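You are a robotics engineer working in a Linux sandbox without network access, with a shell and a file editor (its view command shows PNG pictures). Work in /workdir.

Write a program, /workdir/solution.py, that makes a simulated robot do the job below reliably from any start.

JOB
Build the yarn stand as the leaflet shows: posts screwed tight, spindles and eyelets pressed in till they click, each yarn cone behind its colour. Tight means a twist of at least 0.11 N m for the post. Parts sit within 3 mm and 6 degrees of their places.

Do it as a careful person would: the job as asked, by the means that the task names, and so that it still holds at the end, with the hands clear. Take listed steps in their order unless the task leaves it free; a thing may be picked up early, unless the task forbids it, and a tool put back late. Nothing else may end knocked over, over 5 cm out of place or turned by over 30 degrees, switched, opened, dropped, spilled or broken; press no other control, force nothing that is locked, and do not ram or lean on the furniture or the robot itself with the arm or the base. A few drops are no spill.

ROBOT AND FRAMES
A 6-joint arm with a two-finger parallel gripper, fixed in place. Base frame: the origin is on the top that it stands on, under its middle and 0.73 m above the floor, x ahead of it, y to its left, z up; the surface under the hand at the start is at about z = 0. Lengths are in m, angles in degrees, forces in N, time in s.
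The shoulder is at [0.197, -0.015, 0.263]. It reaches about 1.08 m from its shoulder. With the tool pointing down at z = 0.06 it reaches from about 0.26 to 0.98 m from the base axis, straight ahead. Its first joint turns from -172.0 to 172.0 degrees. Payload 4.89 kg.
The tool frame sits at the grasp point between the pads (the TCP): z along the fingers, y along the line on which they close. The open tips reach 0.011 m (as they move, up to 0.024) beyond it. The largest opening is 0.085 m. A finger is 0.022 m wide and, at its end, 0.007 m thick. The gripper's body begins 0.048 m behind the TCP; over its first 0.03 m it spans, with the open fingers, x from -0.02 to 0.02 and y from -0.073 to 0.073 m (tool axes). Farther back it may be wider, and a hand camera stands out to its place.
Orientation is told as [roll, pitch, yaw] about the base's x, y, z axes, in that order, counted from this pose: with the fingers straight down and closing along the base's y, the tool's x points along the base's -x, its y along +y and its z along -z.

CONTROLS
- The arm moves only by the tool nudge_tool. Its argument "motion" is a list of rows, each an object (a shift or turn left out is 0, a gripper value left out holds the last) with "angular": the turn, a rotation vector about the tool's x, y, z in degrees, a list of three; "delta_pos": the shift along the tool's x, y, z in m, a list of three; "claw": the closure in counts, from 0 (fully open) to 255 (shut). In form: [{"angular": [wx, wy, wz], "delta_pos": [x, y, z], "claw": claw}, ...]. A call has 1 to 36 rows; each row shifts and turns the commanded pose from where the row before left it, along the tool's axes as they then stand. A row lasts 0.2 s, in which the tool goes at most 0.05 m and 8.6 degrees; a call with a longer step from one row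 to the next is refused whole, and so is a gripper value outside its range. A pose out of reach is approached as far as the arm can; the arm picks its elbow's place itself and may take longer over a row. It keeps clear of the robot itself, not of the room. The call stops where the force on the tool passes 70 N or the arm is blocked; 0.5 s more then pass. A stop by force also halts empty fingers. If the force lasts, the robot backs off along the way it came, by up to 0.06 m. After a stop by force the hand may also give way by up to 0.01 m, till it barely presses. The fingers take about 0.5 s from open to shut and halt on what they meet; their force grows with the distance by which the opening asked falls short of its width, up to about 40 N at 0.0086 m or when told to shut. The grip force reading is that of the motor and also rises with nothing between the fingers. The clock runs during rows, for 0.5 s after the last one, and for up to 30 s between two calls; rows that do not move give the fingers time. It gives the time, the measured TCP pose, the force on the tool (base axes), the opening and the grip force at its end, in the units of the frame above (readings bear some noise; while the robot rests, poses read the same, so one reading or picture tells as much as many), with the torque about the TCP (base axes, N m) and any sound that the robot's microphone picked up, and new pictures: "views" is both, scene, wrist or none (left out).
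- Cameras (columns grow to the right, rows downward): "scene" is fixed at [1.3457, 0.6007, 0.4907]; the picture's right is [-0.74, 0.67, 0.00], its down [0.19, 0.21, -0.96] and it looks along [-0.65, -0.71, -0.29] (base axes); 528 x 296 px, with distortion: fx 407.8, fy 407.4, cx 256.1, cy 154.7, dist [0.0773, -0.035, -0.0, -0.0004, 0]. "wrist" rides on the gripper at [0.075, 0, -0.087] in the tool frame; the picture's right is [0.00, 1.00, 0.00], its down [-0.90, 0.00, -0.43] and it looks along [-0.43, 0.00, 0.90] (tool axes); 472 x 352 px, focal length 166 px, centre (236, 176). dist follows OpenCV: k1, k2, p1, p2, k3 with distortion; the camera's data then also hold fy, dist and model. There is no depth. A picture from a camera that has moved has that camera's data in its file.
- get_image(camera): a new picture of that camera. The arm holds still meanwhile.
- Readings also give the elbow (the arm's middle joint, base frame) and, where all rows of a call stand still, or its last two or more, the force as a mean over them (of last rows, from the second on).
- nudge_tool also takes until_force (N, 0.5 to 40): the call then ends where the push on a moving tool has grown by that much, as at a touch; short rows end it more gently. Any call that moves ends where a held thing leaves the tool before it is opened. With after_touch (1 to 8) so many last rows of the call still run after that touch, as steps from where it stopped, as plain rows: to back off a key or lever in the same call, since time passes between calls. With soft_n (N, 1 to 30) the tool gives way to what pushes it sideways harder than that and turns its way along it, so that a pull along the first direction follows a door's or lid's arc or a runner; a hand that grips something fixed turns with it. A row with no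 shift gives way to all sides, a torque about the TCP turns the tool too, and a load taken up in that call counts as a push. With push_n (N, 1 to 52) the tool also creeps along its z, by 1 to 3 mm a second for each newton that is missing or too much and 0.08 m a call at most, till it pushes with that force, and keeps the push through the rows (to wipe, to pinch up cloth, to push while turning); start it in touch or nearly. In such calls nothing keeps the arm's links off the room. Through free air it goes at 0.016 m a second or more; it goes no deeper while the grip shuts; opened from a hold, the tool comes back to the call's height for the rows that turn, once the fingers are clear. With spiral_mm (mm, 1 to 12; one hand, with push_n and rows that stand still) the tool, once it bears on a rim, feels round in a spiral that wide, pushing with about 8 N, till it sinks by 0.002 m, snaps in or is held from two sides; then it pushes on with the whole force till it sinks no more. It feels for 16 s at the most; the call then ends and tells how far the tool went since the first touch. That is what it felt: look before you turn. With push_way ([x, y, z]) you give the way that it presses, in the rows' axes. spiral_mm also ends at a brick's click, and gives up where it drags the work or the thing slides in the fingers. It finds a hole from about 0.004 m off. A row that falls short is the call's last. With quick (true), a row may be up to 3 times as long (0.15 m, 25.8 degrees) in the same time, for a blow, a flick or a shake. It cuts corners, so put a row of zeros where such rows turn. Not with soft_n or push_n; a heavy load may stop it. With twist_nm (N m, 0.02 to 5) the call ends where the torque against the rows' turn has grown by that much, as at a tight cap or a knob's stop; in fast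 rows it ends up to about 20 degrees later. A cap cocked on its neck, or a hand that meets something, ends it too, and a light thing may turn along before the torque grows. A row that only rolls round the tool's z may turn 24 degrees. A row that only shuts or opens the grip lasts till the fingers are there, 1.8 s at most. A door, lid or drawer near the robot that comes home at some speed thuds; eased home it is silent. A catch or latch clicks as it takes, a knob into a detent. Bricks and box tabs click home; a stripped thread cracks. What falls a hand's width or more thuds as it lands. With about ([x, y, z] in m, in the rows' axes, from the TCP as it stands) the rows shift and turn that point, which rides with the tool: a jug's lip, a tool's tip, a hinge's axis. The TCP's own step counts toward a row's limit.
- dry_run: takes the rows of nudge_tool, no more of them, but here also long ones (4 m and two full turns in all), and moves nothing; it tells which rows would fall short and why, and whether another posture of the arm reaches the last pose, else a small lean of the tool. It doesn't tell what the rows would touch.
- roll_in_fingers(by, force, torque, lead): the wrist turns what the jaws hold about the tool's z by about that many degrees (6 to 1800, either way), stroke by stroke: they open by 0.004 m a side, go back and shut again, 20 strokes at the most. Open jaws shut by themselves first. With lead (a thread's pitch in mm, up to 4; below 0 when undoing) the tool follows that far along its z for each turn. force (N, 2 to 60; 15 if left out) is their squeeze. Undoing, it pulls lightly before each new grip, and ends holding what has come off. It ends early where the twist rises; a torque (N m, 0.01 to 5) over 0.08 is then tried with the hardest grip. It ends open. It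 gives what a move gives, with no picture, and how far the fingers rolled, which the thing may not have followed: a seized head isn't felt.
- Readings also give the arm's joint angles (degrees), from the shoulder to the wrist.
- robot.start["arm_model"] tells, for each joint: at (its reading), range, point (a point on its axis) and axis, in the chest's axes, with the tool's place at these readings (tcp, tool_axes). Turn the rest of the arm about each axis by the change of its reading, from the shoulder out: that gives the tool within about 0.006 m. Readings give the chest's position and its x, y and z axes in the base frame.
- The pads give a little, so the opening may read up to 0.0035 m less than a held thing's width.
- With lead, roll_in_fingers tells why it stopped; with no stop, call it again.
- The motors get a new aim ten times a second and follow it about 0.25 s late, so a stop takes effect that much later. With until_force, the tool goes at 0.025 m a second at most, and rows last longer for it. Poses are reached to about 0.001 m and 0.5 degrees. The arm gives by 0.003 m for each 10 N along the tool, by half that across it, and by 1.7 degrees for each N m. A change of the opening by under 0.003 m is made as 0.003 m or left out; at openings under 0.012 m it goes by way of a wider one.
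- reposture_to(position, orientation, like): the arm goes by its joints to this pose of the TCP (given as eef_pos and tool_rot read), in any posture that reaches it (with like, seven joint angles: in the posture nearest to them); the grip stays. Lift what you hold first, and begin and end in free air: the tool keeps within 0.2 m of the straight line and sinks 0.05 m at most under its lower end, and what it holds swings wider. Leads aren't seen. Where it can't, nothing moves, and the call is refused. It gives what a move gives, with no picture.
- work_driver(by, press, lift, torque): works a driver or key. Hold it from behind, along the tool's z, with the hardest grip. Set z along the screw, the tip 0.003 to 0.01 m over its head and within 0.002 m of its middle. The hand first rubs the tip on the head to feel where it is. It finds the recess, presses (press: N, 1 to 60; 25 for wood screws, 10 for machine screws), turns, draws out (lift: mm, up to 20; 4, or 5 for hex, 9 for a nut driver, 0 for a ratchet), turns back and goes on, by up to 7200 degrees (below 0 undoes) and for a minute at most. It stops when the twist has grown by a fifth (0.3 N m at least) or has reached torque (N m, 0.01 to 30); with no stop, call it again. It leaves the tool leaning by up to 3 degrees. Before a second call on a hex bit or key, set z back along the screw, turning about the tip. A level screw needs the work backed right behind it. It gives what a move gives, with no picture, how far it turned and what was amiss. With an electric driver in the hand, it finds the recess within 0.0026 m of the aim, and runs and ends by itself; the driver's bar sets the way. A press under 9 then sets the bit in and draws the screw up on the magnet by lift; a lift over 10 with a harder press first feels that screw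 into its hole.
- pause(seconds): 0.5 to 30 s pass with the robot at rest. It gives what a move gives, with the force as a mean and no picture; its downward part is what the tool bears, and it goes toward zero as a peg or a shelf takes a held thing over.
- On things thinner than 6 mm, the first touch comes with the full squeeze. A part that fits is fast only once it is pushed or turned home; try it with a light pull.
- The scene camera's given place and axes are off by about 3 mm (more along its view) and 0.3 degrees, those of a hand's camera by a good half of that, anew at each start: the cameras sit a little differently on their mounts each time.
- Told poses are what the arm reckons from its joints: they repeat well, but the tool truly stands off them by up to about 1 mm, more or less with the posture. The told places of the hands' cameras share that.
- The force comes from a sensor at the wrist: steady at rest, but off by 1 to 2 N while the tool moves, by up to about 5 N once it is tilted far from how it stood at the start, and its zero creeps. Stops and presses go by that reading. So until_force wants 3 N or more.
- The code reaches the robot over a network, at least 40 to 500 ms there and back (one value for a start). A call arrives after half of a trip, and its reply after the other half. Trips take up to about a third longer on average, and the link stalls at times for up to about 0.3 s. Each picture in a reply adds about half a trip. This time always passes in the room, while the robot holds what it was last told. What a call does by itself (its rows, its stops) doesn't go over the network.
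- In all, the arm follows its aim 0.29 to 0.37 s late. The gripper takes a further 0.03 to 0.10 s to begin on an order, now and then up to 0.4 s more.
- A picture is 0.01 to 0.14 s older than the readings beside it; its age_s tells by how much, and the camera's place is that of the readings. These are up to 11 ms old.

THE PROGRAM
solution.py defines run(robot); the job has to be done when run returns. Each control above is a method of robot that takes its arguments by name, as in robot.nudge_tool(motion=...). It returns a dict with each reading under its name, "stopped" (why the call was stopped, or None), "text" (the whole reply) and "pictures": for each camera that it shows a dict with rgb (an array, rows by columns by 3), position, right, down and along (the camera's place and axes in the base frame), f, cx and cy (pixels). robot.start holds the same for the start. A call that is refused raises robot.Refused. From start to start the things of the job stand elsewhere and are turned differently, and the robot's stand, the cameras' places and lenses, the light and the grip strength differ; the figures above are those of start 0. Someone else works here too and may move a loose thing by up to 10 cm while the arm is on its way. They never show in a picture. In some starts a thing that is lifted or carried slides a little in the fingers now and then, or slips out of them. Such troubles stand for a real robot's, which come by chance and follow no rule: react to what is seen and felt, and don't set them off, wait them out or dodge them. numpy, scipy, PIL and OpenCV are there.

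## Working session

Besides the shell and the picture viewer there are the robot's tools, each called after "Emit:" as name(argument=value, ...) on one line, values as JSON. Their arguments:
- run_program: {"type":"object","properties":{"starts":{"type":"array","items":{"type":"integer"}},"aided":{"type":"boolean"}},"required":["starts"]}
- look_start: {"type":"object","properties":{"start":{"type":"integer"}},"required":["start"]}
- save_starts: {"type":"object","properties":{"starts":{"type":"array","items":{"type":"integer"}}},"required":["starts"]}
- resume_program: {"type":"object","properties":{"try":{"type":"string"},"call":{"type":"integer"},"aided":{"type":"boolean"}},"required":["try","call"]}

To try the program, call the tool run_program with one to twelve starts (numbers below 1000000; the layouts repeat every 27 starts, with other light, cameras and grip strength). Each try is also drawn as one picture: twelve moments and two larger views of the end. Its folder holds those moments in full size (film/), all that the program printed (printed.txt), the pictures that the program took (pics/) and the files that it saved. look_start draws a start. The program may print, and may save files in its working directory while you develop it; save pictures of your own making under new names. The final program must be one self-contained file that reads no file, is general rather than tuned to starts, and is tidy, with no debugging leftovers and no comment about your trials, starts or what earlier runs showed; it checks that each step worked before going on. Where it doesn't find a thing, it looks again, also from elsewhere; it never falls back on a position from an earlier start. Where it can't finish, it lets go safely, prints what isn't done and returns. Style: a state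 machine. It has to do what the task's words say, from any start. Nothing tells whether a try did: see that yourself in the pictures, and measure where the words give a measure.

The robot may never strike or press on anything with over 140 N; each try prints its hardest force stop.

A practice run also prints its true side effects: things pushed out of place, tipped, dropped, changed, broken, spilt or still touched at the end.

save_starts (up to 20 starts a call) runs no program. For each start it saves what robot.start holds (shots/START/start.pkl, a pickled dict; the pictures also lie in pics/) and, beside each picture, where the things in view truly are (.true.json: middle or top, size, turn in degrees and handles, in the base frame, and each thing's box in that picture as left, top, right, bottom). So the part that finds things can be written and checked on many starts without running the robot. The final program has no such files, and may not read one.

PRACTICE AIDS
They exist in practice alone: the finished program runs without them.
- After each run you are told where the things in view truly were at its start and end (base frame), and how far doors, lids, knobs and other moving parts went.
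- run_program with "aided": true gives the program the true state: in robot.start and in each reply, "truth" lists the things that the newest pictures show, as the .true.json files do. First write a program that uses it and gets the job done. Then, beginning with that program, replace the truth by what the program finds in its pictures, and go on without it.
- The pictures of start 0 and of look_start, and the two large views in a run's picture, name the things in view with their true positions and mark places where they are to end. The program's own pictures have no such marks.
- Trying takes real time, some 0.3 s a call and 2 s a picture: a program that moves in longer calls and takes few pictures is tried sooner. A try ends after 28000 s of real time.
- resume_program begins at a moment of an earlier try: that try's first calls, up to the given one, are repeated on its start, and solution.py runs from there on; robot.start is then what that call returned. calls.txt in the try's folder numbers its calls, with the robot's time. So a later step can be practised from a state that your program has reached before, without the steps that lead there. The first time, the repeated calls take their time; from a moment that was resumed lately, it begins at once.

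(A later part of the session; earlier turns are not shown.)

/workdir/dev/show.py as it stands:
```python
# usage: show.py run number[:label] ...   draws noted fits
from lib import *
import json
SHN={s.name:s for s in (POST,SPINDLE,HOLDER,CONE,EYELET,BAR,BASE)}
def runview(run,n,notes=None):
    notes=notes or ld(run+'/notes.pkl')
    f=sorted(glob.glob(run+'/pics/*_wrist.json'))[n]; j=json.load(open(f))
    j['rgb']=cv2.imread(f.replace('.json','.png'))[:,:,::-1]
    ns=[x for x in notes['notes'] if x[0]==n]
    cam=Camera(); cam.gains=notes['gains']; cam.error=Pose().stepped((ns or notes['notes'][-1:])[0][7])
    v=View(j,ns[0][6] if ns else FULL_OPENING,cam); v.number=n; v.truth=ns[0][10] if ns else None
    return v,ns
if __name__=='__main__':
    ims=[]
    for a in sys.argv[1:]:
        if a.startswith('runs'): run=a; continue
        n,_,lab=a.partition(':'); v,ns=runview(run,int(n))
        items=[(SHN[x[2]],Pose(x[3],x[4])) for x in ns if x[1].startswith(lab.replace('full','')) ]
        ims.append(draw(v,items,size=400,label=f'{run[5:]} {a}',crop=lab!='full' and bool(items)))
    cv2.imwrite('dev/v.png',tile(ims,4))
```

```bash
cd /workdir; grep -v -E "route|line up|base base|examine spindle|in hand|probe|press " runs/017_start10/log.txt | cut -c1-170 | head -90; cat dev/src/d_strays.py
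```

```text
   0.0 SURVEY 
   found post 0.74(0.690 -0.438) 0.67(0.619 -0.438) 0.45(0.629 -0.454) 0.44(0.705 -0.456)
   found spindle 0.72(0.295 -0.293) 0.69(0.235 -0.293) 0.65(0.295 -0.223) 0.62(0.235 -0.222) 0.45(0.285 -0.227) 0.44(0.246 -0.223)
   found cone holder 0.67(0.199 -0.348) 0.67(0.292 -0.481) 0.64(0.324 -0.097) 0.61(0.118 -0.334)
   found yarn cone 0.68(0.865 -0.293) 0.62(0.865 -0.394) 0.61(0.780 -0.293) 0.58(0.780 -0.394) 0.31(0.811 -0.199) 0.27(0.607 -0.475)
   found guide bar 0.86(0.535 -0.208) 0.64(0.606 -0.208) 0.63(0.466 -0.208)
   found eyelet 0.63(0.845 -0.211) 0.62(0.805 -0.211) 0.61(0.765 -0.211) 0.51(0.886 -0.211) 0.42(0.866 -0.216) 0.41(0.826 -0.205)
survey [ 0.54 -0.33  0.03] 0.76 ['white', 'red', 'black', 'yellow'] [-0.31  1.19  0.05  2.26 -0.43 -3.66]
  59.3 NEXT_STEP 
  59.3 FIND spindle at +105 mm from the middle of the base
   grasp value 0.0223 tilt 0 op 0.032 roll -112 span 0.258
   #9 refit spindle q 0.78 [ 0.43  0.48 -0.03  0.    0.    0.  ] err [ 0.06 -0.02  0.04]
  63.0 TAKE 
   #10 refit spindle q 0.57 [ 0.21  0.14 -0.04  0.    0.    0.  ] err [ 0.14  0.22 -0.  ]
   grasp miss [ 0.16 -0.32  0.4 ]
   gripped 0.0120 of 0.0120 45.4 [-0.13  0.06 -0.37] [-0.01 -0.01  0.  ]
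  71.5 CARRY 
   placing value 0.0231
   ! 74.8 thud None
   FLUNG after 10 of 14 at [ 513.41 -315.76  128.4 ]
   TROUBLE the spindle slipped out of the fingers
  77.0 RETRY 
  77.0 FIND spindle at +105 mm from the middle of the base
   found spindle 0.72(0.234 -0.292) 0.66(0.295 -0.222) 0.45(0.246 -0.223) 0.42(0.704 -0.447) 0.42(0.640 -0.508) 0.37(0.710 -0.435)
   leads 0.66(0.498 -0.317) 0.32(0.508 -0.487) 0.19(0.490 -0.285) 0.12(0.374 -0.487) 0.07(0.836 -0.223) 0.03(0.468 -0.259)
   examined 0.78 0.78 0.77 lean 90 [ 493.35 -315.18   35.98]
   grasp value 0.0223 tilt 52 op 0.032 roll -21 span 0.647
   #19 refit spindle q 0.74 [-0.57  0.17 -0.1   0.22  0.64  0.14] err [-0.75 -0.18  0.03]
 140.4 TAKE 
   #20 refit spindle q 0.76 [ 0.17 -0.04  0.12 -0.05 -0.11  7.49] err [-0.63 -0.2  -0.05]
   grasp miss [ 0.    0.55 -0.02]
   gripped 0.0120 of 0.0118 46.1 [ 1.58  1.05 -1.64] [-0.08  0.33  0.13]
 150.7 CARRY 
   placing value 0.0239
   #21 hand spindle q 0.50 [-0.06 -0.22  0.35 -0.05  0.02 -0.  ] err [ 0.23 -0.18  0.51]
 156.9 INSERT 
   #22 hand spindle q 0.58 [ 0.09 -0.21  0.34 -0.1  -0.04 -0.  ] err [-0.59 -0.44 -0.21]
   #23 hand spindle q 0.59 [-0.03 -0.07  0.25 -0.04  0.    0.  ] err [-0.07 -0.64 -0.15]
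 175.1 PRESS 
 175.1 CHECK 
   #24 check spindle q 0.61 [-0.15  0.11  1.82 -0.17 -0.2   0.  ] err [-1.96 -0.04  0.96]
 178.0 TAMP 
   ! 187.7 snap None
 191.4 CHECK 
   #25 check spindle q 0.46 [-0.27  0.14  0.61  0.18 -0.03 -0.  ] err [-0.13 -0.42  0.76]
 191.4 NEXT_STEP 
 191.4 FIND spindle at -105 mm from the middle of the base
   grasp value 0.0225 tilt 0 op 0.032 roll -68 span 0.204
   #26 refit spindle q 0.74 [ 0.47  0.16 -0.    0.    0.    0.  ] err [ 0.22 -0.18  0.05]
 195.3 TAKE 
   #27 refit spindle q 0.62 [-0.2  -0.1   0.02  0.    0.    0.  ] err [ 0.03 -0.28  0.07]
   grasp miss [-0.23 -0.12  0.14]
   gripped 0.0120 of 0.0120 45.7 [ 0.5  -0.01  0.04] [0.05 0.08 0.04]
 203.8 CARRY 
   placing value 0.0240
   ! 206.7 thud None
   FLUNG after 9 of 10 at [ 435.1  -329.54  128.17]
   TROUBLE the spindle slipped out of the fingers
 209.0 RETRY 
 211.3 CHECK 
   #28 check spindle q 0.15 [-0.19  0.39  0.07 -0.94 -0.59 -0.  ] err [20.72 -6.97 28.84]
   #29 check spindle q 0.22 [-0.91 -0.65 -0.78  0.54 -0.84  0.  ] err [18.9  -8.68 28.  ]
   #30 check spindle q 0.28 [-1.11 -0.86 -2.02  0.32 -1.16 -0.  ] err [18.16 -8.88 26.75]
   TROUBLE the spindle is not at its place
 221.7 RETRY 
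 221.7 FIND spindle at -105 mm from the middle of the base
   found spindle 0.70(0.234 -0.292) 0.69(0.235 -0.222) 0.43(0.246 -0.223) 0.43(0.704 -0.447) 0.40(0.698 -0.459) 0.39(0.640 -0.509)
   leads 0.67(0.410 -0.321) 0.39(0.508 -0.487) 0.18(1.124 -0.165) 0.18(1.124 -0.219)
   examined 0.78 0.78 0.78 lean 92 [ 413.67 -321.1    36.78]
   grasp value 0.0200 tilt 46 op 0.032 roll -7 span 0.587
   #39 refit spindle q 0.75 [ 0.44 -1.29 -0.52 -0.78 -0.34 -0.33] err [-0.96  0.02  0.22]
 280.4 TAKE 
   #40 refit spindle q 0.78 [-1.3   0.67  0.55  0.72  0.64 44.47] err [-0.33 -0.12  0.82]
   grasp miss [-0.89  0.08 -0.41]
   gripped 0.0115 of 0.0118 46.1 [-0.61  0.84  0.17] [-0.09 -0.03  0.02]
 290.2 CARRY 
   placing value 0.0235
   #41 hand spindle q 0.55 [ 0.01 -0.19  1.02 -0.05 -0.    0.  ] err [-1.13  0.61  1.35]
 296.4 INSERT 
   #42 hand spindle q 0.56 [ 0.09  0.   -0.24  0.01 -0.    0.  ] err [-0.28  0.85  1.12]
 304.8 PRESS 
 304.8 CHECK 
   #43 check spindle q 0.58 [ 0.27  0.02  0.56  0.22 -0.11  0.  ] err [-0.29 -0.64 -0.65]
 307.7 TAMP 
   ! 317.5 snap None
 321.4 CHECK 
   #44 check spindle q 0.38 [-0.01  0.5   0.53  0.25  0.05 -0.  ] err [-0.02 -0.02  0.32]
 321.4 NEXT_STEP 
 321.4 FIND spindle at +35 mm from the middle of the base
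   grasp value 0.0239 tilt 0 op 0.032 roll 18 span 0.221


# ---------------------------------------------------------------- parts that have fallen

# The angles to the upright at which the axis of a part may come to rest.
RESTS = {POST: (90,), SPINDLE: (90,), HOLDER: (0, 22, 85, 112, 180), CONE: (0, 72, 96.5),
         EYELET: (0, 30, 63, 90, 135, 180)}
MATERIAL = {POST: 'tan', SPINDLE: 'metal', HOLDER: 'green', EYELET: 'white'}


def inner_points(shape):
    """Points that lie well inside the outline of a round shape, seen from any side."""
    heights = np.linspace(0.2, 0.8, 6) * shape.height
    return np.array([circle(h * Z, 0.5 * shape.radius_at(h), 3)[0][i % 3] for i, h in enumerate(heights)])


def likeness(views, colour, points):
    """How far the points show that colour, and something that was not there before."""
    return ramp(colour_share(views, colour, points), 0.05, 0.55) * ramp(colour_share(views, 'new', points), 0.1, 0.7)


def find_leads(view, shape, colour, centre, half, ground):
    """Rough poses in which a round part may have come to rest, as one view shows them, with scores."""
    cell = 0.002 if shape.radius < 0.015 else 0.003
    grid = level_grid(centre, half, cell)
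    places = grid.reshape(-1, 3)
    places[:, 2] = ground_height(places, ground)
    core = circle(min(shape.radius, 0.015) * Z, 0.4 * shape.radius, 4)[0]
    likely = best_of(likeness([view], colour, places[:, None] + core), 20000)
    rim, tangents = circle(core[0, 2] * Z, 0.85 * shape.radius, 16)
    likely = likely[best_of(view.edge_strength(places[likely, None] + rim, tangents)[0].max(axis=1), 5000)]
    places, frames = places[likely], facing(view, places[likely])

    step = np.degrees(0.007 / np.hypot(shape.height / 2, shape.radius))
    rests = [resting(shape, turn(Z, heading) @ turn(Y, lean), np.zeros(3)) for lean in RESTS[shape]
             for heading in (np.arange(0, 360, step) if lean % 180 else [0])]
    scores = np.array([outline_score([view], shape, places, rest)
                       * likeness([view], colour, places[:, None] + rest(inner_points(shape)) @ frames)
                       for rest in rests])
    best, index = np.zeros(grid.shape[:2]), np.zeros(grid.shape[:2], int)
    best.flat[likely], index.flat[likely] = scores.max(axis=0), np.arange(len(likely))
    return [(Pose(places[index[i]], frames[index[i]].T) @ rests[np.argmax(scores[:, index[i]])], best[i])
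            for i in summits(best, 0.08, int(0.012 / cell), 6)]


def sunk(shape, pose, ground):
    """How deep a part at that pose would reach into the ground; its pin may be in a hole."""
    return -nearest(pose(shape.skin[np.hypot(*shape.skin.T[:2]) > 0.0065]), ground).min(initial=0)


def fit_matt(views, shape, pose, others, ground):
    """Fits a part as the first view shows it, at any height and slant, and either way round."""
    middle = pose(shape.middle)
    ray = unit(views[0].pose.p - middle)
    side = unit(np.cross(pose.axis + 1e-3 * X, ray))

    def fitted(centre, R, reaches):
        found = fit(views, shape, Pose(centre - R @ shape.middle, R), (0.005, 0.005, 0.005, 10, 10, 0),
                    others, reaches, shape.height / 2)[0]
        return found, proof(views, shape, found, others) - 30 * max(sunk(shape, found, ground) - 0.003, 0)

    turns = [turn(side, a) for a in (0, 16, -16, 34, -34)] + [turn(np.cross(side, pose.axis), a) for a in (24, -24)]
    best = max((fitted(middle + rise * ray / ray[2], R @ pose.R, (5, 3, 2))
                for rise in (0, 0.010, 0.020, -0.009) for R in turns), key=lambda f: f[1])[0]
    return max((fitted(best(shape.middle * slide), best.R @ turn(X, flip), (4, 3, 2, 1.5, 1.5))
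                for flip in (0, 180) for slide in (1, 1.12, 0.88)), key=lambda f: f[1])


class Shine:
    """The look of a lying spindle. Its flanks mirror the ground, so its outline is faint;
    but the picture is streaked within the outline, and plain just outside it."""

    def __init__(self):
        heights = np.r_[np.arange(-5, 18), np.arange(18, 80, 3), np.arange(80, 100)] / 1000
        h, s = (a.ravel() for a in np.meshgrid(heights, np.arange(-11, 12) / 1000))
        off = SPINDLE.distance(np.stack([s, 0 * s, h], axis=1)) - 0.0008
        h, s, off = h[off < 0.004], s[off < 0.004], off[off < 0.004]
        ends, outside = (h < 0.0008) | (h > 0.0932), ramp(off, 0.001, 0.002)
        inside = ramp(off, 0.0012, 0.0002) * (1 + (off > -0.0012)) * ~ends
        faces = (h == 0.011) * (np.abs(s) < 0.0061) + np.isin(h, (0, 0.094)) * (np.abs(s) < 0.0036)
        self.lengthwise = (inside - outside) * np.where((h > 0.0175) & (h < 0.0795), 2, 1)
        self.crosswise = 6 * faces - 0.5 * outside * ends
        self.along, self.aside = h[:, None] - SPINDLE.height / 2, s[:, None]

    def score(self, views, middles, axes):
        """How well the views show a spindle with each of these middles and axes."""
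        total, count, worth = 0, 0, np.maximum(self.lengthwise, 0)
        for view in views:
            sides = unit(np.cross(axes, view.pose.p - middles))
            points = middles[:, None] + self.along * axes[:, None] + self.aside * sides[:, None]
            across, along, seen = view.slopes(points, axes[:, None])
            total += (seen * ramp(across - 0.7 * along, 0.01, 0.08)) @ self.lengthwise
            total += (seen * ramp(along, 0.02, 0.16)) @ self.crosswise
            count += (0.3 + 0.7 * seen) @ worth
        return total / count - 0.1

    @staticmethod
    def hovering(middles, axes, ground):
        """By how much the two halves of the spindle would miss resting on the ground."""
        h = np.linspace(0, SPINDLE.height, 16)
        points = middles[:, None] + (h[:, None] - SPINDLE.height / 2) * axes[:, None]
        gaps = points[..., 2] - SPINDLE.radius_at(h) - ground_height(points, ground)
        return np.abs(np.minimum(gaps.reshape(-1, 2, 8).min(axis=2), 0.006)).sum(axis=1)

    def fit(self, views, pose, spread, ground):
        """Draws poses round the best so far, ever more narrowly. Gives the best pose and its score."""
        draw = np.random.default_rng(0).multivariate_normal
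        ends, scatter = pose([(0, 0, 0), SPINDLE.height * Z]).ravel(), np.diag(np.tile(spread, 2) ** 2)
        for _ in range(12):
            tries = np.vstack([ends, draw(ends, scatter, 120)])
            middles, axes = (tries[:, :3] + tries[:, 3:]) / 2, unit(tries[:, 3:] - tries[:, :3])
            scores = self.score(views, middles, axes) - 10 * self.hovering(middles, axes, ground)
            order = np.argsort(-scores)
            steps = tries[order[:12]] - ends
            ends, scatter = ends + steps.mean(axis=0), 0.35 * scatter + 0.65 * steps.T @ steps / len(steps)
        best = order[0]
        return Pose(middles[best] - axes[best] * SPINDLE.height / 2, swing(Z, axes[best])), scores[best]


SHINE = Shine()


def fit_fallen(views, shape, pose, others, ground):
    """Fits a part from a lead in the first view. Gives its pose, and how surely it is there."""
    if shape is not SPINDLE:
        return fit_matt(views, shape, pose, others, ground)
    middle = pose(shape.middle)
    ray = unit(views[0].pose.p - middle)
    starts = [Pose(middle + rise * ray / ray[2], turn(unit(np.cross(pose.axis, Z)), tilt) @ pose.R)
              @ Pose(-shape.middle) for rise, tilt in ((0, 0), (0.012, 0), (0.03, 40), (0.03, -40))]
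    best = max((SHINE.fit(views, start, (0.005, 0.005, 0.007), ground) for start in starts), key=lambda f: f[1])[0]
    return max((SHINE.fit(views, best @ end, (0.002, 0.002, 0.002), ground)
                for end in (Pose(), Pose(shape.height * Z, turn(X, 180)))), key=lambda f: f[1])


def refit_fallen(views, shape, pose, others, ground):
    """Refines the pose of a fallen part. Also tells how surely the last view shows it there."""
    if shape is SPINDLE:
        pose = SHINE.fit(views, pose, (0.001, 0.001, 0.001), ground)[0]
        return pose, SHINE.score(views[-1:], pose(shape.middle)[None], pose.axis[None])[0]
    pose = fit(views, shape, pose, (0.002, 0.002, 0.002, 3, 3, 0), others, (2, 1.5, 1.5), shape.height / 2)[0]
    return pose, proof(views[-1:], shape, pose, others)
```

```bash
cd /workdir; grep -v -E "route|line up|base base|examine spindle|in hand|probe|press " runs/017_start10/log.txt | cut -c1-170 | sed -n 90,135p; ls runs/017_start10; python dev/show.py runs/017_start10 74:examine 75:examine 76:examine 78:refit 71:examine 97:examine
```

```text
   grasp value 0.0239 tilt 0 op 0.032 roll 18 span 0.221
   #45 refit spindle q 0.72 [ 0.25 -0.7  -0.    0.    0.    0.  ] err [-0.25 -0.61  0.1 ]
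 324.5 TAKE 
   #46 refit spindle q 0.68 [-0.33 -0.23  0.03  0.    0.    0.  ] err [-0.42 -0.25  0.13]
   grasp miss [ 0.22 -0.25  0.57]
   gripped 0.0115 of 0.0120 45.7 [0.15 0.18 0.74] [-0.03  0.05  0.02]
 333.2 CARRY 
   placing value 0.0234
   ! 335.9 thud None
   FLUNG after 7 of 21 at [ 234.71 -291.52  170.73]
   TROUBLE the spindle slipped out of the fingers
 338.1 RETRY 
 338.1 FIND spindle at +35 mm from the middle of the base
   found spindle 0.73(0.234 -0.293) 0.66(0.234 -0.223) 0.44(0.639 -0.508) 0.42(0.704 -0.446) 0.41(0.630 -0.445)X 0.35(0.807 -0.215)
   leads 0.31(1.124 -0.099) 0.29(0.498 -0.487) 0.23(0.494 -0.281) 0.19(0.310 -0.211) 0.17(0.664 -0.289) 0.12(0.624 -0.271)
   examined 0.38 0.39 0.39 lean 90 [1135.95 -158.14    6.27]
   examined 0.57 0.63 0.57 lean 90 [ 480.46 -485.07    5.94]
   grasp value 0.0228 tilt 0 op 0.032 roll 120 span 0.161
   #58 refit spindle q 0.66 [ 0.05  0.34 -0.    0.    0.    0.  ] err [-0.54 -0.18 -0.04]
 428.3 TAKE 
   #59 refit spindle q 0.54 [-0.17 -0.06 -0.05  0.    0.    0.  ] err [-0.35 -0.19 -0.09]
   grasp miss [-0.15 -0.11  0.79]
   gripped 0.0120 of 0.0120 45.8 [ 0.27 -0.26  0.5 ] [0.08 0.06 0.02]
 436.9 CARRY 
   placing value 0.0237
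   #60 hand spindle q 0.59 [-0.17  0.17 -0.07  0.05  0.03  0.  ] err [-0.29 -0.53 -0.16]
 441.4 INSERT 
   #61 hand spindle q 0.49 [-0.09 -0.1  -0.09 -0.03 -0.04 -0.  ] err [ 0.32 -0.5  -0.07]
 450.0 PRESS 
   ! 457.7 snap None
 459.2 CHECK 
   #62 check spindle q 0.56 [-0.09 -0.03  0.32 -0.35 -0.15  0.  ] err [ 0.13 -0.61  0.35]
 462.7 NEXT_STEP 
 462.7 FIND spindle at -35 mm from the middle of the base
   found spindle 0.67(0.235 -0.293) 0.43(0.639 -0.508) 0.41(0.704 -0.447) 0.37(0.620 -0.455) 0.37(0.710 -0.435) 0.36(0.645 -0.448)
   leads 0.23(0.310 -0.209) 0.22(0.498 -0.487) 0.15(0.512 -0.275) 0.13(0.728 -0.489) 0.08(0.846 -0.197) 0.08(0.778 -0.673)
   examined 0.42 0.37 0.42 lean 90 [ 307.95 -257.58   13.74]
   examined 0.50 0.50 0.50 lean 90 [ 479.22 -497.81    5.84]
   examined 0.50 0.59 0.59 lean 90 [ 524.04 -267.5    35.85]
   grasp value -0.0096 tilt 4 op 0.032 roll -48 span 0.411
   #77 refit spindle q 0.64 [-0.02  0.03 -0.9   0.09  0.03  0.1 ] err [-51.85  61.41 -29.16]
 591.0 TAKE 
   #78 refit spindle q 0.57 [ 0.01  1.43  0.63  1.96  0.01 -1.12] err [-51.24  61.27 -29.16]
   grasp miss [-0.97  0.5  -0.36]
   gripped 0.0000 of 0.0118 36.5 [0.39 0.07 0.95] [-0.01  0.08  0.03]
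   TROUBLE the fingers did not close on the spindle
calls.txt
film
film.png
log.txt
notes.pkl
pics
printed.txt
solution.py
```

View /workdir/dev/v.png

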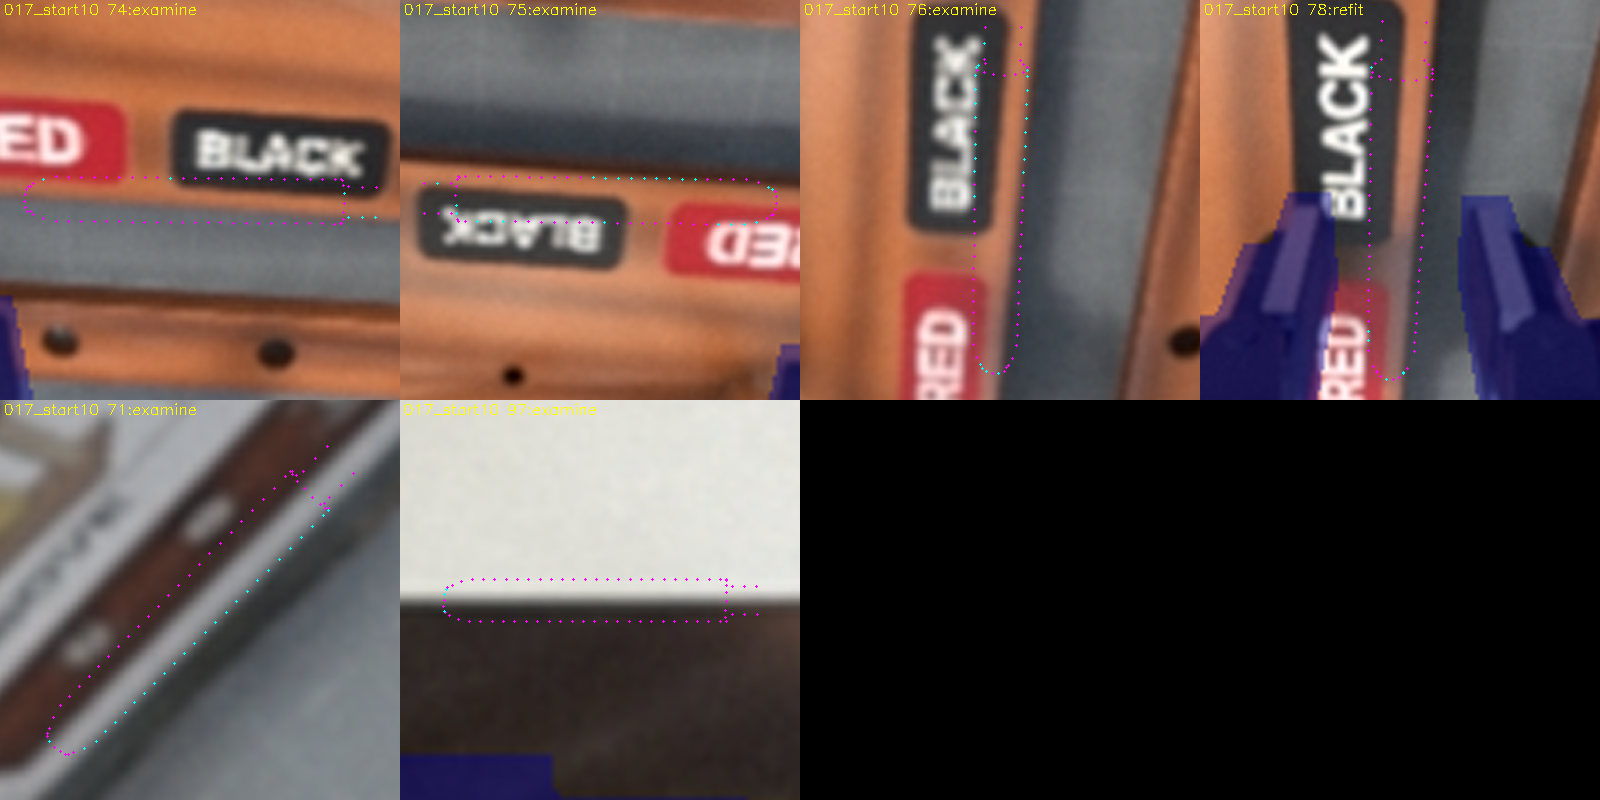

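```bash
cd /workdir; cat runs/017_start10/printed.txt | head -20; grep -E "FIND|FLUNG|TROUBLE|examined|leads|SKIP|! |grasp value|found spindle|set down" runs/017_start8/log.txt | cut -c1-150 | awk '!(/grasp value/ && prev ~ /grasp value/) {print} {prev=$0}' | head -120
```

```text
Stopped, because the spindle does not go home. Not done:
   found spindle 0.82(0.344 -0.292) 0.79(0.343 -0.222) 0.71(0.283 -0.222) 0.70(0.283 -0.292) 0.47(0.352 -0.215) 0.44(0.292 -0.216)
  56.7 FIND spindle at +105 mm from the middle of the base
   grasp value 0.0222 tilt 0 op 0.032 roll -105 span 0.291
   ! 70.6 thud None
   FLUNG after 10 of 14 at [ 563.12 -314.77  128.79]
   TROUBLE the spindle slipped out of the fingers
  72.6 FIND spindle at +105 mm from the middle of the base
   found spindle 0.74(0.283 -0.291) 0.71(0.343 -0.221) 0.66(0.284 -0.221) 0.46(0.737 -0.433)X 0.45(0.675 -0.509) 0.44(0.335 -0.227)
   leads 0.67(0.535 -0.323) 0.42(0.321 -0.263) 0.18(0.903 -0.171) 0.15(0.871 -0.221) 0.11(0.873 -0.201) 0.10(0.659 -0.283)
   examined 0.76 0.76 0.76 lean 91 [ 537.65 -321.4    36.74]
   grasp value 0.0194 tilt 37 op 0.032 roll -25 span 0.633
   ! 167.9 snap None
 171.5 FIND spindle at -105 mm from the middle of the base
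   grasp value 0.0228 tilt 0 op 0.032 roll -60 span 0.242
   ! 184.9 thud None
   FLUNG after 7 of 10 at [ 414.66 -275.27  127.73]
   TROUBLE the spindle slipped out of the fingers
 186.9 FIND spindle at -105 mm from the middle of the base
   found spindle 0.78(0.343 -0.222) 0.76(0.283 -0.291) 0.73(0.283 -0.221) 0.45(0.675 -0.506) 0.41(0.744 -0.437)X 0.40(0.712 -0.504)
   leads 0.23(0.669 -0.283) 0.23(0.667 -0.271) 0.23(0.835 -0.199) 0.16(0.887 -0.175) 0.16(0.805 -0.671) 0.12(0.611 -0.487)
   examined 0.54 0.59 0.57 lean 90 [ 645.32 -265.55   35.87]
   grasp value -0.0001 tilt 52 op 0.023 roll -20 span 0.772
   TROUBLE the fingers did not close on the spindle
 253.6 FIND spindle at -105 mm from the middle of the base
   found spindle 0.80(0.343 -0.222) 0.72(0.284 -0.291) 0.70(0.283 -0.221) 0.52(0.351 -0.215) 0.47(0.675 -0.506) 0.43(0.744 -0.437)X
   leads 0.46(1.121 0.147) 0.29(0.669 -0.277) 0.22(0.565 -0.275) 0.18(0.707 -0.285) 0.10(0.869 -0.219) 0.10(0.529 -0.253)
   examined 0.28 lean 104 [1173.14  212.34   15.83]
   examined 0.61 0.61 0.58 lean 90 [ 645.33 -264.24   35.89]
   grasp value 0.0015 tilt 52 op 0.023 roll -20 span 0.771
   TROUBLE the fingers did not close on the spindle
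 342.2 FIND spindle at -105 mm from the middle of the base
   found spindle 0.71(0.343 -0.221) 0.69(0.283 -0.291) 0.68(0.283 -0.221) 0.46(0.352 -0.214) 0.45(0.850 -0.214) 0.41(0.744 -0.437)X
   leads 0.51(1.121 0.147) 0.31(0.667 -0.271) 0.24(0.673 -0.287) 0.17(0.893 -0.173) 0.09(0.867 -0.219)
   examined 0.55 0.54 lean 90 [1133.99  101.29    5.9 ]
   grasp value 0.0073 tilt 44 op 0.032 roll -2 span 0.806
   examined 0.68 0.68 0.68 lean 90 [1134.1   100.66    5.9 ]
   grasp value 0.0077 tilt 44 op 0.032 roll -1 span 0.806
   examined 0.68 0.64 0.68 lean 90 [1134.03  101.23    5.9 ]
   grasp value 0.0078 tilt 44 op 0.032 roll -2 span 0.806
   examined 0.68 0.68 0.68 lean 90 [1134.05  100.62    5.9 ]
   grasp value 0.0077 tilt 44 op 0.032 roll -1 span 0.806
   examined 0.65 0.65 0.68 lean 90 [1134.13  100.91    5.91]
   grasp value 0.0077 tilt 44 op 0.032 roll -2 span 0.806
   examined 0.66 0.68 0.68 lean 90 [1134.28  100.8     5.91]
   grasp value 0.0076 tilt 44 op 0.032 roll -1 span 0.806
   examined 0.78 0.78 0.78 lean 90 [1088.82  100.93    5.9 ]
   grasp value -0.0046 tilt 36 op 0.032 roll -2 span 0.791
   TROUBLE the fingers did not close on the spindle
 589.8 FIND spindle at -105 mm from the middle of the base
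   found spindle 0.74(0.343 -0.221) 0.70(0.283 -0.291) 0.65(0.284 -0.221) 0.53(0.351 -0.214) 0.45(0.738 -0.431)X 0.43(0.676 -0.507)
   leads 0.47(1.121 0.145) 0.26(0.723 -0.487) 0.24(0.673 -0.287) 0.22(0.667 -0.271) 0.20(0.899 -0.171) 0.17(0.865 -0.223)
   examined 0.57 lean 90 [1134.01  101.39    5.9 ]
   grasp value 0.0073 tilt 44 op 0.032 roll -1 span 0.806
   examined 0.67 0.67 0.67 lean 90 [1134.21  100.67    5.9 ]
   grasp value 0.0076 tilt 44 op 0.032 roll -1 span 0.806
   examined 0.66 0.66 0.66 lean 90 [1117.2   101.36    5.98]
   grasp value 0.0155 tilt 36 op 0.032 roll -3 span 0.803
   TROUBLE the fingers did not close on the spindle
 713.0 FIND spindle at -105 mm from the middle of the base
   found spindle 0.76(0.343 -0.221) 0.71(0.284 -0.291) 0.67(0.283 -0.221) 0.48(0.352 -0.214) 0.44(0.738 -0.432)X 0.40(0.676 -0.509)
   leads 0.32(0.479 -0.489) 0.32(0.667 -0.271) 0.15(0.671 -0.285) 0.11(0.837 -0.203) 0.09(0.529 -0.253) 0.07(0.545 -0.275)
   examined 0.50 0.50 0.50 lean 90 [ 443.44 -497.56    5.99]
   examined 0.59 0.58 0.59 lean 90 [ 675.51 -262.02   35.85]
   grasp value 0.0145 tilt 36 op 0.032 roll -34 span 0.419
   TROUBLE the fingers did not close on the spindle
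 811.7 FIND spindle at -105 mm from the middle of the base
   found spindle 0.78(0.343 -0.222) 0.74(0.283 -0.291) 0.69(0.283 -0.221) 0.46(0.675 -0.507) 0.42(0.744 -0.438)X 0.40(0.850 -0.213)
   leads 0.29(0.311 -0.249) 0.27(0.325 -0.251) 0.23(0.887 -0.169) 0.22(0.685 -0.273) 0.19(0.683 -0.287) 0.17(0.549 -0.277)
   examined 0.53 0.53 0.21 lean 90 [ 330.58 -254.88   14.12]
   examined 0.46 0.46 0.46 lean 90 [ 330.51 -258.36   14.12]
   examined 0.53 0.51 0.51 lean 90 [ 891.03 -197.71   13.71]
   examined 0.60 0.60 0.61 lean 90 [ 644.06 -263.22   35.88]
   grasp value 0.0050 tilt 52 op 0.023 roll -21 span 0.767
   TROUBLE the fingers did not close on the spindle
 967.0 FIND spindle at -105 mm from the middle of the base
   found spindle 0.77(0.343 -0.222) 0.74(0.284 -0.221) 0.70(0.283 -0.291) 0.54(0.351 -0.214) 0.44(0.737 -0.432)X 0.40(0.711 -0.504)
   leads 0.27(0.669 -0.283) 0.25(0.667 -0.271) 0.23(0.547 -0.279) 0.21(0.901 -0.171) 0.12(0.771 -0.487) 0.10(0.585 -0.487)
   examined 0.55 0.59 0.59 lean 90 [ 645.01 -265.25   35.87]
   grasp value -0.0005 tilt 52 op 0.023 roll -19 span 0.773
   TROUBLE the fingers did not close on the spindle
1036.3 FIND spindle at -105 mm from the middle of the base
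   found spindle 0.74(0.344 -0.221) 0.73(0.283 -0.291) 0.65(0.283 -0.221) 0.44(0.352 -0.214) 0.41(0.744 -0.437)X 0.39(0.335 -0.227)
   leads 0.27(0.327 -0.247) 0.25(0.659 -0.279) 0.21(0.565 -0.275) 0.17(0.581 -0.487) 0.09(0.825 -0.675) 0.07(0.899 -0.171)
   examined 0.47 0.37 0.37 lean 90 [ 330.58 -258.35   14.11]
   examined 0.57 0.60 0.57 lean 90 [ 604.46 -265.29   35.94]
   grasp value 0.0122 tilt 44 op 0.032 roll -42 span 0.344
   TROUBLE the fingers did not close on the spindle
   SKIPPED spindle at -105 mm from the middle of the base
1130.0 FIND spindle at +35 mm from the middle of the base
   found spindle 0.71(0.283 -0.291) 0.68(0.343 -0.221) 0.67(0.284 -0.221) 0.49(0.293 -0.214) 0.44(0.850 -0.214) 0.42(0.744 -0.437)X
   leads 0.40(0.321 -0.263) 0.24(0.895 -0.227) 0.24(0.677 -0.271) 0.19(0.899 -0.171) 0.19(0.671 -0.285) 0.18(0.875 -0.201)
   examined 0.46 0.38 0.46 lean 90 [ 330.62 -257.95   14.1 ]
   examined 0.49 0.49 0.49 lean 89 [ 901.5  -197.03   14.03]
   examined 0.57 0.57 0.57 lean 90 [ 674.49 -263.46   35.87]
   grasp value 0.0137 tilt 44 op 0.032 roll -37 span 0.408
   TROUBLE the fingers did not close on the spindle
1256.8 FIND spindle at +35 mm from the middle of the base
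   found spindle 0.78(0.343 -0.222) 0.70(0.283 -0.222) 0.70(0.283 -0.291) 0.47(0.353 -0.215) 0.45(0.334 -0.227) 0.43(0.675 -0.509)
   leads 0.29(0.663 -0.273) 0.24(0.327 -0.255) 0.17(0.695 -0.271) 0.16(0.903 -0.173) 0.16(0.713 -0.289) 0.13(0.505 -0.253)
   examined 0.59 0.60 0.59 lean 90 [ 644.42 -262.84   35.87]
   grasp value 0.0034 tilt 52 op 0.023 roll -20 span 0.770
   TROUBLE the fingers did not close on the spindle
1324.3 FIND spindle at +35 mm from the middle of the base
   found spindle 0.76(0.343 -0.222) 0.75(0.283 -0.221) 0.69(0.283 -0.291) 0.47(0.675 -0.506) 0.47(0.293 -0.215) 0.45(0.850 -0.212)
   leads 0.32(0.321 -0.263) 0.18(0.667 -0.269) 0.17(0.567 -0.277) 0.14(0.805 -0.671) 0.14(0.675 -0.287) 0.13(0.897 -0.173)
   examined 0.47 0.37 0.47 lean 90 [ 330.65 -258.63   14.11]
   examined 0.57 0.59 0.57 lean 90 [ 645.51 -265.01   35.89]
   grasp value 0.0006 tilt 52 op 0.023 roll -20 span 0.772
   TROUBLE the fingers did not close on the spindle
1421.3 FIND spindle at +35 mm from the middle of the base
   found spindle 0.78(0.283 -0.221) 0.77(0.343 -0.221) 0.73(0.283 -0.291) 0.43(0.675 -0.509) 0.43(0.744 -0.437)X 0.40(0.334 -0.227)
   leads 0.31(0.671 -0.273) 0.27(0.325 -0.251) 0.23(0.675 -0.287) 0.22(0.561 -0.275) 0.12(0.621 -0.487) 0.11(0.669 -0.255)
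   examined 0.58 0.59 0.58 lean 95 [ 651.6  -261.77   35.58]
   grasp value -0.0058 tilt 7 op 0.032 roll -37 span 0.513
   TROUBLE the fingers did not close on the spindle
1488.1 FIND spindle at +35 mm from the middle of the base
   found spindle 0.79(0.343 -0.222) 0.72(0.283 -0.221) 0.69(0.284 -0.291) 0.48(0.352 -0.214) 0.47(0.334 -0.229) 0.45(0.675 -0.507)
   leads 0.35(0.691 -0.487) 0.22(0.327 -0.245) 0.21(0.667 -0.271) 0.20(0.811 -0.671) 0.18(0.545 -0.273) 0.05(0.831 -0.201)
   examined 0.49 0.52 0.54 lean 90 [ 685.02 -496.78    5.91]
   examined 0.44 0.43 0.40 lean 90 [ 330.53 -258.04   14.18]
```

```bash
cd /workdir; cat dev/src/c_vision.py | sed -n 1,150p; sed -n 1,110p dev/src/d_search.py
```

```text
# ---------------------------------------------------------------- pictures

OPPONENT = np.array([[0.33, 0.34, 0.33], [1.1, -1.1, 0], [0.45, 0.45, -0.9]], np.float32)


class Camera:
    """The hand camera, and how it truly sits against the place that is told for it."""

    def __init__(self):
        self.error = Pose()
        self.gains = None

    def balance(self, rgb):
        """Takes the colour cast out, as judged from the bright, plain parts of the first view."""
        if self.gains is None:
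            pixels = rgb.reshape(-1, 3).astype(np.float32)
            top, low = pixels.max(axis=1), pixels.min(axis=1)
            plain = pixels[(low > 90) & (top < 245) & (top < 1.3 * low)]
            grey = np.median(plain / plain.mean(axis=1, keepdims=True), axis=0) if len(plain) else 1
            self.gains = np.float32(1 / grey)
        return rgb.astype(np.float32) * self.gains


class View:
    """One picture of the hand camera."""

    def __init__(self, picture, opening, camera):
        self.camera, self.opening = camera, opening
        axes = np.array([picture['right'], picture['down'], picture['along']], float).T
        self.told = Pose(picture['position'], Rotation.from_matrix(axes).as_matrix())
        self.tool = self.told @ CAMERA_MOUNT.inverse()
        self.focal, self.centre = picture['f'], np.array([picture['cx'], picture['cy']]) - 0.5
        self.rgb = camera.balance(picture['rgb'])
        self.size = np.array(self.rgb.shape[1::-1])
        self.contrast = cv2.GaussianBlur(self.rgb, (0, 0), 0.6) @ OPPONENT.T
        self.free = self.free_of_hand()
        self.colours = colour_classes(cv2.GaussianBlur(self.rgb, (0, 0), 0.6))

    @property
    def pose(self):
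        return self.told @ self.camera.error

    def project(self, points, pose=None):
        q = (pose or self.pose).local(points)
        return self.focal * q[..., :2] / np.maximum(q[..., 2:], 1e-3) + self.centre

    def free_of_hand(self):
        mask = np.ones(self.rgb.shape[:2], np.uint8)
        eye = CAMERA_MOUNT @ self.camera.error
        for box in BODY_BOXES[:1] + finger_boxes(self.opening):
            corners = np.round(self.project(lattice(*box), eye)).astype(np.int32)
            cv2.fillConvexPoly(mask, cv2.convexHull(corners), 0)
        mask[[0, 1, -2, -1], :] = mask[:, [0, 1, -2, -1]] = 0
        return cv2.erode(mask, np.ones((3, 3), np.uint8)).astype(np.float32)

    @staticmethod
    def sample(image, pixels):
        """Values of an image at pixels of any array shape; zero outside."""
        flat = np.clip(pixels.reshape(-1, 2), -9, 9999).astype(np.float32)
        rows = np.pad(flat, ((0, 1024 - len(flat) % 1024), (0, 0))).reshape(-1, 1024, 2)
        values = cv2.remap(image, rows, None, cv2.INTER_LINEAR)
        depth = image.shape[2:]
        return values.reshape((-1,) + depth)[:len(flat)].reshape(pixels.shape[:-1] + depth)

    def sees(self, points):
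        return self.sample(self.free, self.project(points)) > 0.5

    def leave_out(self, solids):
        """Takes the pixels that these shapes cover out of account."""
        for shape, pose in solids:
            points = pose(shape.skin)
            corners = np.round(self.project(points[self.pose.local(points)[:, 2] > 0.02])).astype(np.int32)
            if len(corners):
                cv2.fillConvexPoly(self.free, cv2.convexHull(corners), 0)

    def compare(self, earlier):
        """Marks as new what differs from an earlier picture that was taken from the same place."""
        rays = np.array([(x, y, 1) for x in (-0.6, 0.6) for y in (-0.4, 0.4)]) @ self.pose.R.T
        corners = self.pose.p + rays * (RACK_TOP - self.pose.p[2]) / rays[:, 2:]
        warp = cv2.getPerspectiveTransform(*(np.float32(v.project(corners)) for v in (earlier, self)))
        now, before = (np.log(cv2.GaussianBlur(v.rgb, (0, 0), 0.8) + 25) for v in (self, earlier))
        before = cv2.warpPerspective(before, warp, tuple(self.size), borderMode=cv2.BORDER_REPLICATE)
        before += np.median((now - before)[self.free > 0], axis=0)
        cross = cv2.getStructuringElement(cv2.MORPH_CROSS, (3, 3))
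        beyond = now - np.clip(now, cv2.erode(before, cross), cv2.dilate(before, cross))
        self.colours['new'] = ramp(cv2.dilate(np.abs(beyond).max(axis=-1), cross), 0.025, 0.07)

    @cached_property
    def gradients(self):
        """The products xx, xy and yy of the relative contrast gradient at each pixel."""
        level = cv2.GaussianBlur(self.contrast[..., 0], (0, 0), 2)[..., None] + 40
        gy, gx = (2 * g / level for g in np.gradient(self.contrast, axis=(0, 1)))
        products = np.stack([(gx * gx).sum(-1), (gx * gy).sum(-1), (gy * gy).sum(-1)], axis=-1)
        return cv2.GaussianBlur(products, (0, 0), 0.6)

    def slopes(self, points, tangents):
        """How fast the picture changes across and along a tangent at each point, and whether it is seen."""
        pixels = self.project(points)
        tx, ty = np.moveaxis(unit(self.project(points + 1e-3 * tangents) - pixels), -1, 0)
        xx, xy, yy = np.moveaxis(self.sample(self.gradients, pixels), -1, 0)
        along = np.maximum(xx * tx * tx + 2 * xy * tx * ty + yy * ty * ty, 0)
        return np.sqrt(np.maximum(xx + yy - along, 0)), np.sqrt(along), self.sample(self.free, pixels)

    def edge_strength(self, points, tangents):
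        """How clearly an edge runs through each point along its tangent, and whether it is seen."""
        across, along, seen = self.slopes(points, tangents)
        return seen * ramp(across - along, 0.01, 0.16), seen


def colour_classes(rgb):
    """For each pixel, how much it looks like the kit's materials, from 0 to 1."""
    r, g, b = np.moveaxis(np.log(rgb + 6), -1, 0)
    warm, deep = r - g, g - b
    return {
        'new': np.ones_like(warm),
        'green': ramp(warm, -0.12, -0.30) * ramp(deep, -0.02, 0.06),
        'wood': ramp(warm, 0.16, 0.28) * ramp(warm, 1.05, 0.85) * ramp(deep - warm, 0.2, 0.0)
        * ramp(deep, -0.04, 0.06),
        'tan': ramp(warm, 0.01, 0.06) * ramp(deep - warm, -0.03, 0.03) * ramp(deep, 0.05, 0.12)
        * ramp(deep, 0.85, 0.62),
        'white': ramp(np.hypot(warm, deep), 0.26, 0.14) * ramp(rgb.mean(axis=-1), 70, 120),
        'metal': ramp(np.hypot(warm, deep), 0.20, 0.08) * ramp(rgb.mean(axis=-1), 50, 90),
        'red': ramp(warm, 0.7, 0.95) * ramp(deep, 0.2, 0.05),
        'yellow': ramp(deep, 0.55, 0.8) * ramp(warm, 0.6, 0.4),
        'black': ramp(rgb.mean(axis=-1), 80, 55) * ramp(np.hypot(warm, deep), 0.5, 0.3),
    }


def yarn_colour(views, points):
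    """The name of the colour that the views show at these points."""
    pixels = np.concatenate([v.sample(v.rgb, v.project(points))[v.sees(points)] for v in views])
    if not len(pixels):
        return ''
    r, g, b = np.median(pixels, axis=0) + 6
    if max(r / g, g / b) > 1.5:
        return 'red' if r / g > g / b else 'yellow'
    return 'white' if g > 92 else 'black'


def colour_of(views, shape, pose):
    """The colour of a yarn cone; other parts have none that matters."""
    return yarn_colour(views, pose(circle(0.077 * Z, 0.0145, 12)[0])) if shape is CONE else ''


# ---------------------------------------------------------------- fitting shapes to edges

class EdgeMatch:
    """The edges that a view shows near those of a shape at a pose."""

    def __init__(self, view, shape, pose, others, reach):
# ---------------------------------------------------------------- searching the pictures

def level_grid(centre, half, cell):
    steps = np.arange(-half, half, cell)
    x, y = np.meshgrid(centre[0] + steps, centre[1] + steps)
    return np.stack([x, y, np.zeros_like(x)], axis=-1)


def from_above(views, colour, grid, z):
    """A colour class as it lies on a level plane, averaged over the views, and where it is seen."""
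    total = count = 0
    for view in views:
        pixels = view.project(grid + z * Z)
        seen = view.sample(view.free, pixels)
        total, count = total + seen * view.sample(view.colours[colour], pixels), count + seen
    return total / np.maximum(count, 1e-3), count > 0.5


def find_boards(views, shape, z, centre, half, taken=None):
    """Rough level poses at which a wooden board of this shape shows, the likeliest first."""
    cell = 0.004
    grid = level_grid(centre, half, cell)
    wood, seen = from_above(views, 'wood', grid, z)
    if taken is not None:
        wood *= BASE.distance(taken.local(grid + taken.p[2] * Z)) > 0.004
    wood = np.float32(np.where(seen, wood, 0.25))
    patch = level_grid((cell / 2, cell / 2), 55.5 * cell, cell) - [cell / 2, cell / 2, 0]
    patch -= patch[55, 55]
    best, heading = np.full(wood.shape, -1.0), np.zeros(wood.shape)
    for yaw in np.arange(0, 360 if shape is BASE else 180, 2.0):
        local = patch @ turn(Z, yaw)
        off = shape.distance(local - Z * shape.height / 2)
        inside, around = off < 0, (off > 0.006) & (off < 0.024)
        labels = (np.abs(local[..., 1] - LABEL_OFFSET) < 0.011) & (np.abs(local[..., 0]) < 0.135)
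        kernel = inside / inside.sum() - around / around.sum()
        if shape is BASE:
            kernel = kernel - 0.5 * labels / labels.sum()
        score = cv2.filter2D(wood, -1, np.float32(kernel), borderType=cv2.BORDER_CONSTANT)
        heading[score > best] = yaw
        best = np.maximum(best, score)
    return [Pose(grid[i] + z * Z, turn(Z, heading[i])) for i in summits(best, 0.35, 15, 3)]


def summits(score, least, apart, count):
    """Indices of the highest peaks of a score map."""
    score, found = score.copy(), []
    while len(found) < count and score.max() > least:
        i, j = np.unravel_index(np.argmax(score), score.shape)
        found.append((i, j))
        score[max(i - apart, 0):i + apart + 1, max(j - apart, 0):j + apart + 1] = least
    return found


def best_of(hint, count=12000):
    """Indices of the places that are worth a closer look; one at the least."""
    return np.argsort(-hint)[:np.clip(np.sum(hint > 0.12), 1, count)]


def colour_share(views, colour, points):
    """How much the points (in the last but one axis) look like a colour class, over all views."""
    total = count = 0
    for view in views:
        pixels = view.project(points)
        seen = view.sample(view.free, pixels)
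        total = total + (seen * view.sample(view.colours[colour], pixels)).sum(axis=-1)
        count = count + seen.sum(axis=-1)
    return total / np.maximum(count, 1)


def facing(view, places):
    """For each place, the rows x, y and z of a level frame whose x points towards the camera."""
    toward = unit((view.pose.p - places) * [1, 1, 0])
    return np.stack([toward, np.cross(Z, toward), np.tile(Z, (len(places), 1))], axis=1)


def outline_score(views, shape, places, rest=Pose()):
    """How well the views show the outline of a round shape at each place, posed so in the facing frame."""
    total, count = np.zeros(len(places)), np.zeros(len(places))
    for view in views:
        eye = view.pose.p - places
        rings = np.round(np.hypot(eye[:, 0], eye[:, 1]) / (0.15 * eye[0, 2]))
        in_sight = view.sees(places + rest(shape.middle)[2] * Z) & (rings < 12)
        for ring in np.unique(rings[in_sight]):
            pick = np.flatnonzero(in_sight & (rings == ring))
            points, tangents = shape.edges(rest.local(eye[0, 2] * np.array([0.15 * ring + 0.001, 0, 1])))
            every, axes = len(points) // 40 + 1, facing(view, places[pick])
            strength, seen = view.edge_strength(places[pick, None] + rest(points[::every]) @ axes,
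                                                tangents[::every] @ rest.R.T @ axes)
            total[pick] += strength.mean(axis=1)
            count[pick] += seen.mean(axis=1)
    return total / (count + 0.3)


def colour_hint(views, shape, feet):
    """How well the colours at and round these places suit a standing part of this shape."""
    return np.prod([ramp(colour_share(views, colour, feet[:, None] + points), zero, one)
                    for colour, points, zero, one in CUES[shape]], axis=0)


def find_standing(views, shape, centre, half, others):
    """Poses at which parts of this shape stand, each with its agreement, the likeliest first."""
    cell = 0.002 if shape.radius < 0.015 else 0.003
    grid = level_grid(centre, half, cell) + FOOT_HEIGHT[shape] * Z
    feet = grid.reshape(-1, 3)
    hint, score = colour_hint(views, shape, feet), np.zeros(len(feet))
    likely = best_of(hint)
    score[likely] = np.sqrt(hint[likely]) * outline_score(views, shape, feet[likely])
    peaks = summits(score.reshape(grid.shape[:2]), 0.12, int(max(0.006, 0.6 * shape.radius) / cell), 20)
    poses = [fit_resting(views, shape, Pose(grid[i]), others)[0] for i in peaks]
    return distinct(shape, [(pose, proof(views, shape, pose, others)) for pose in poses])
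```

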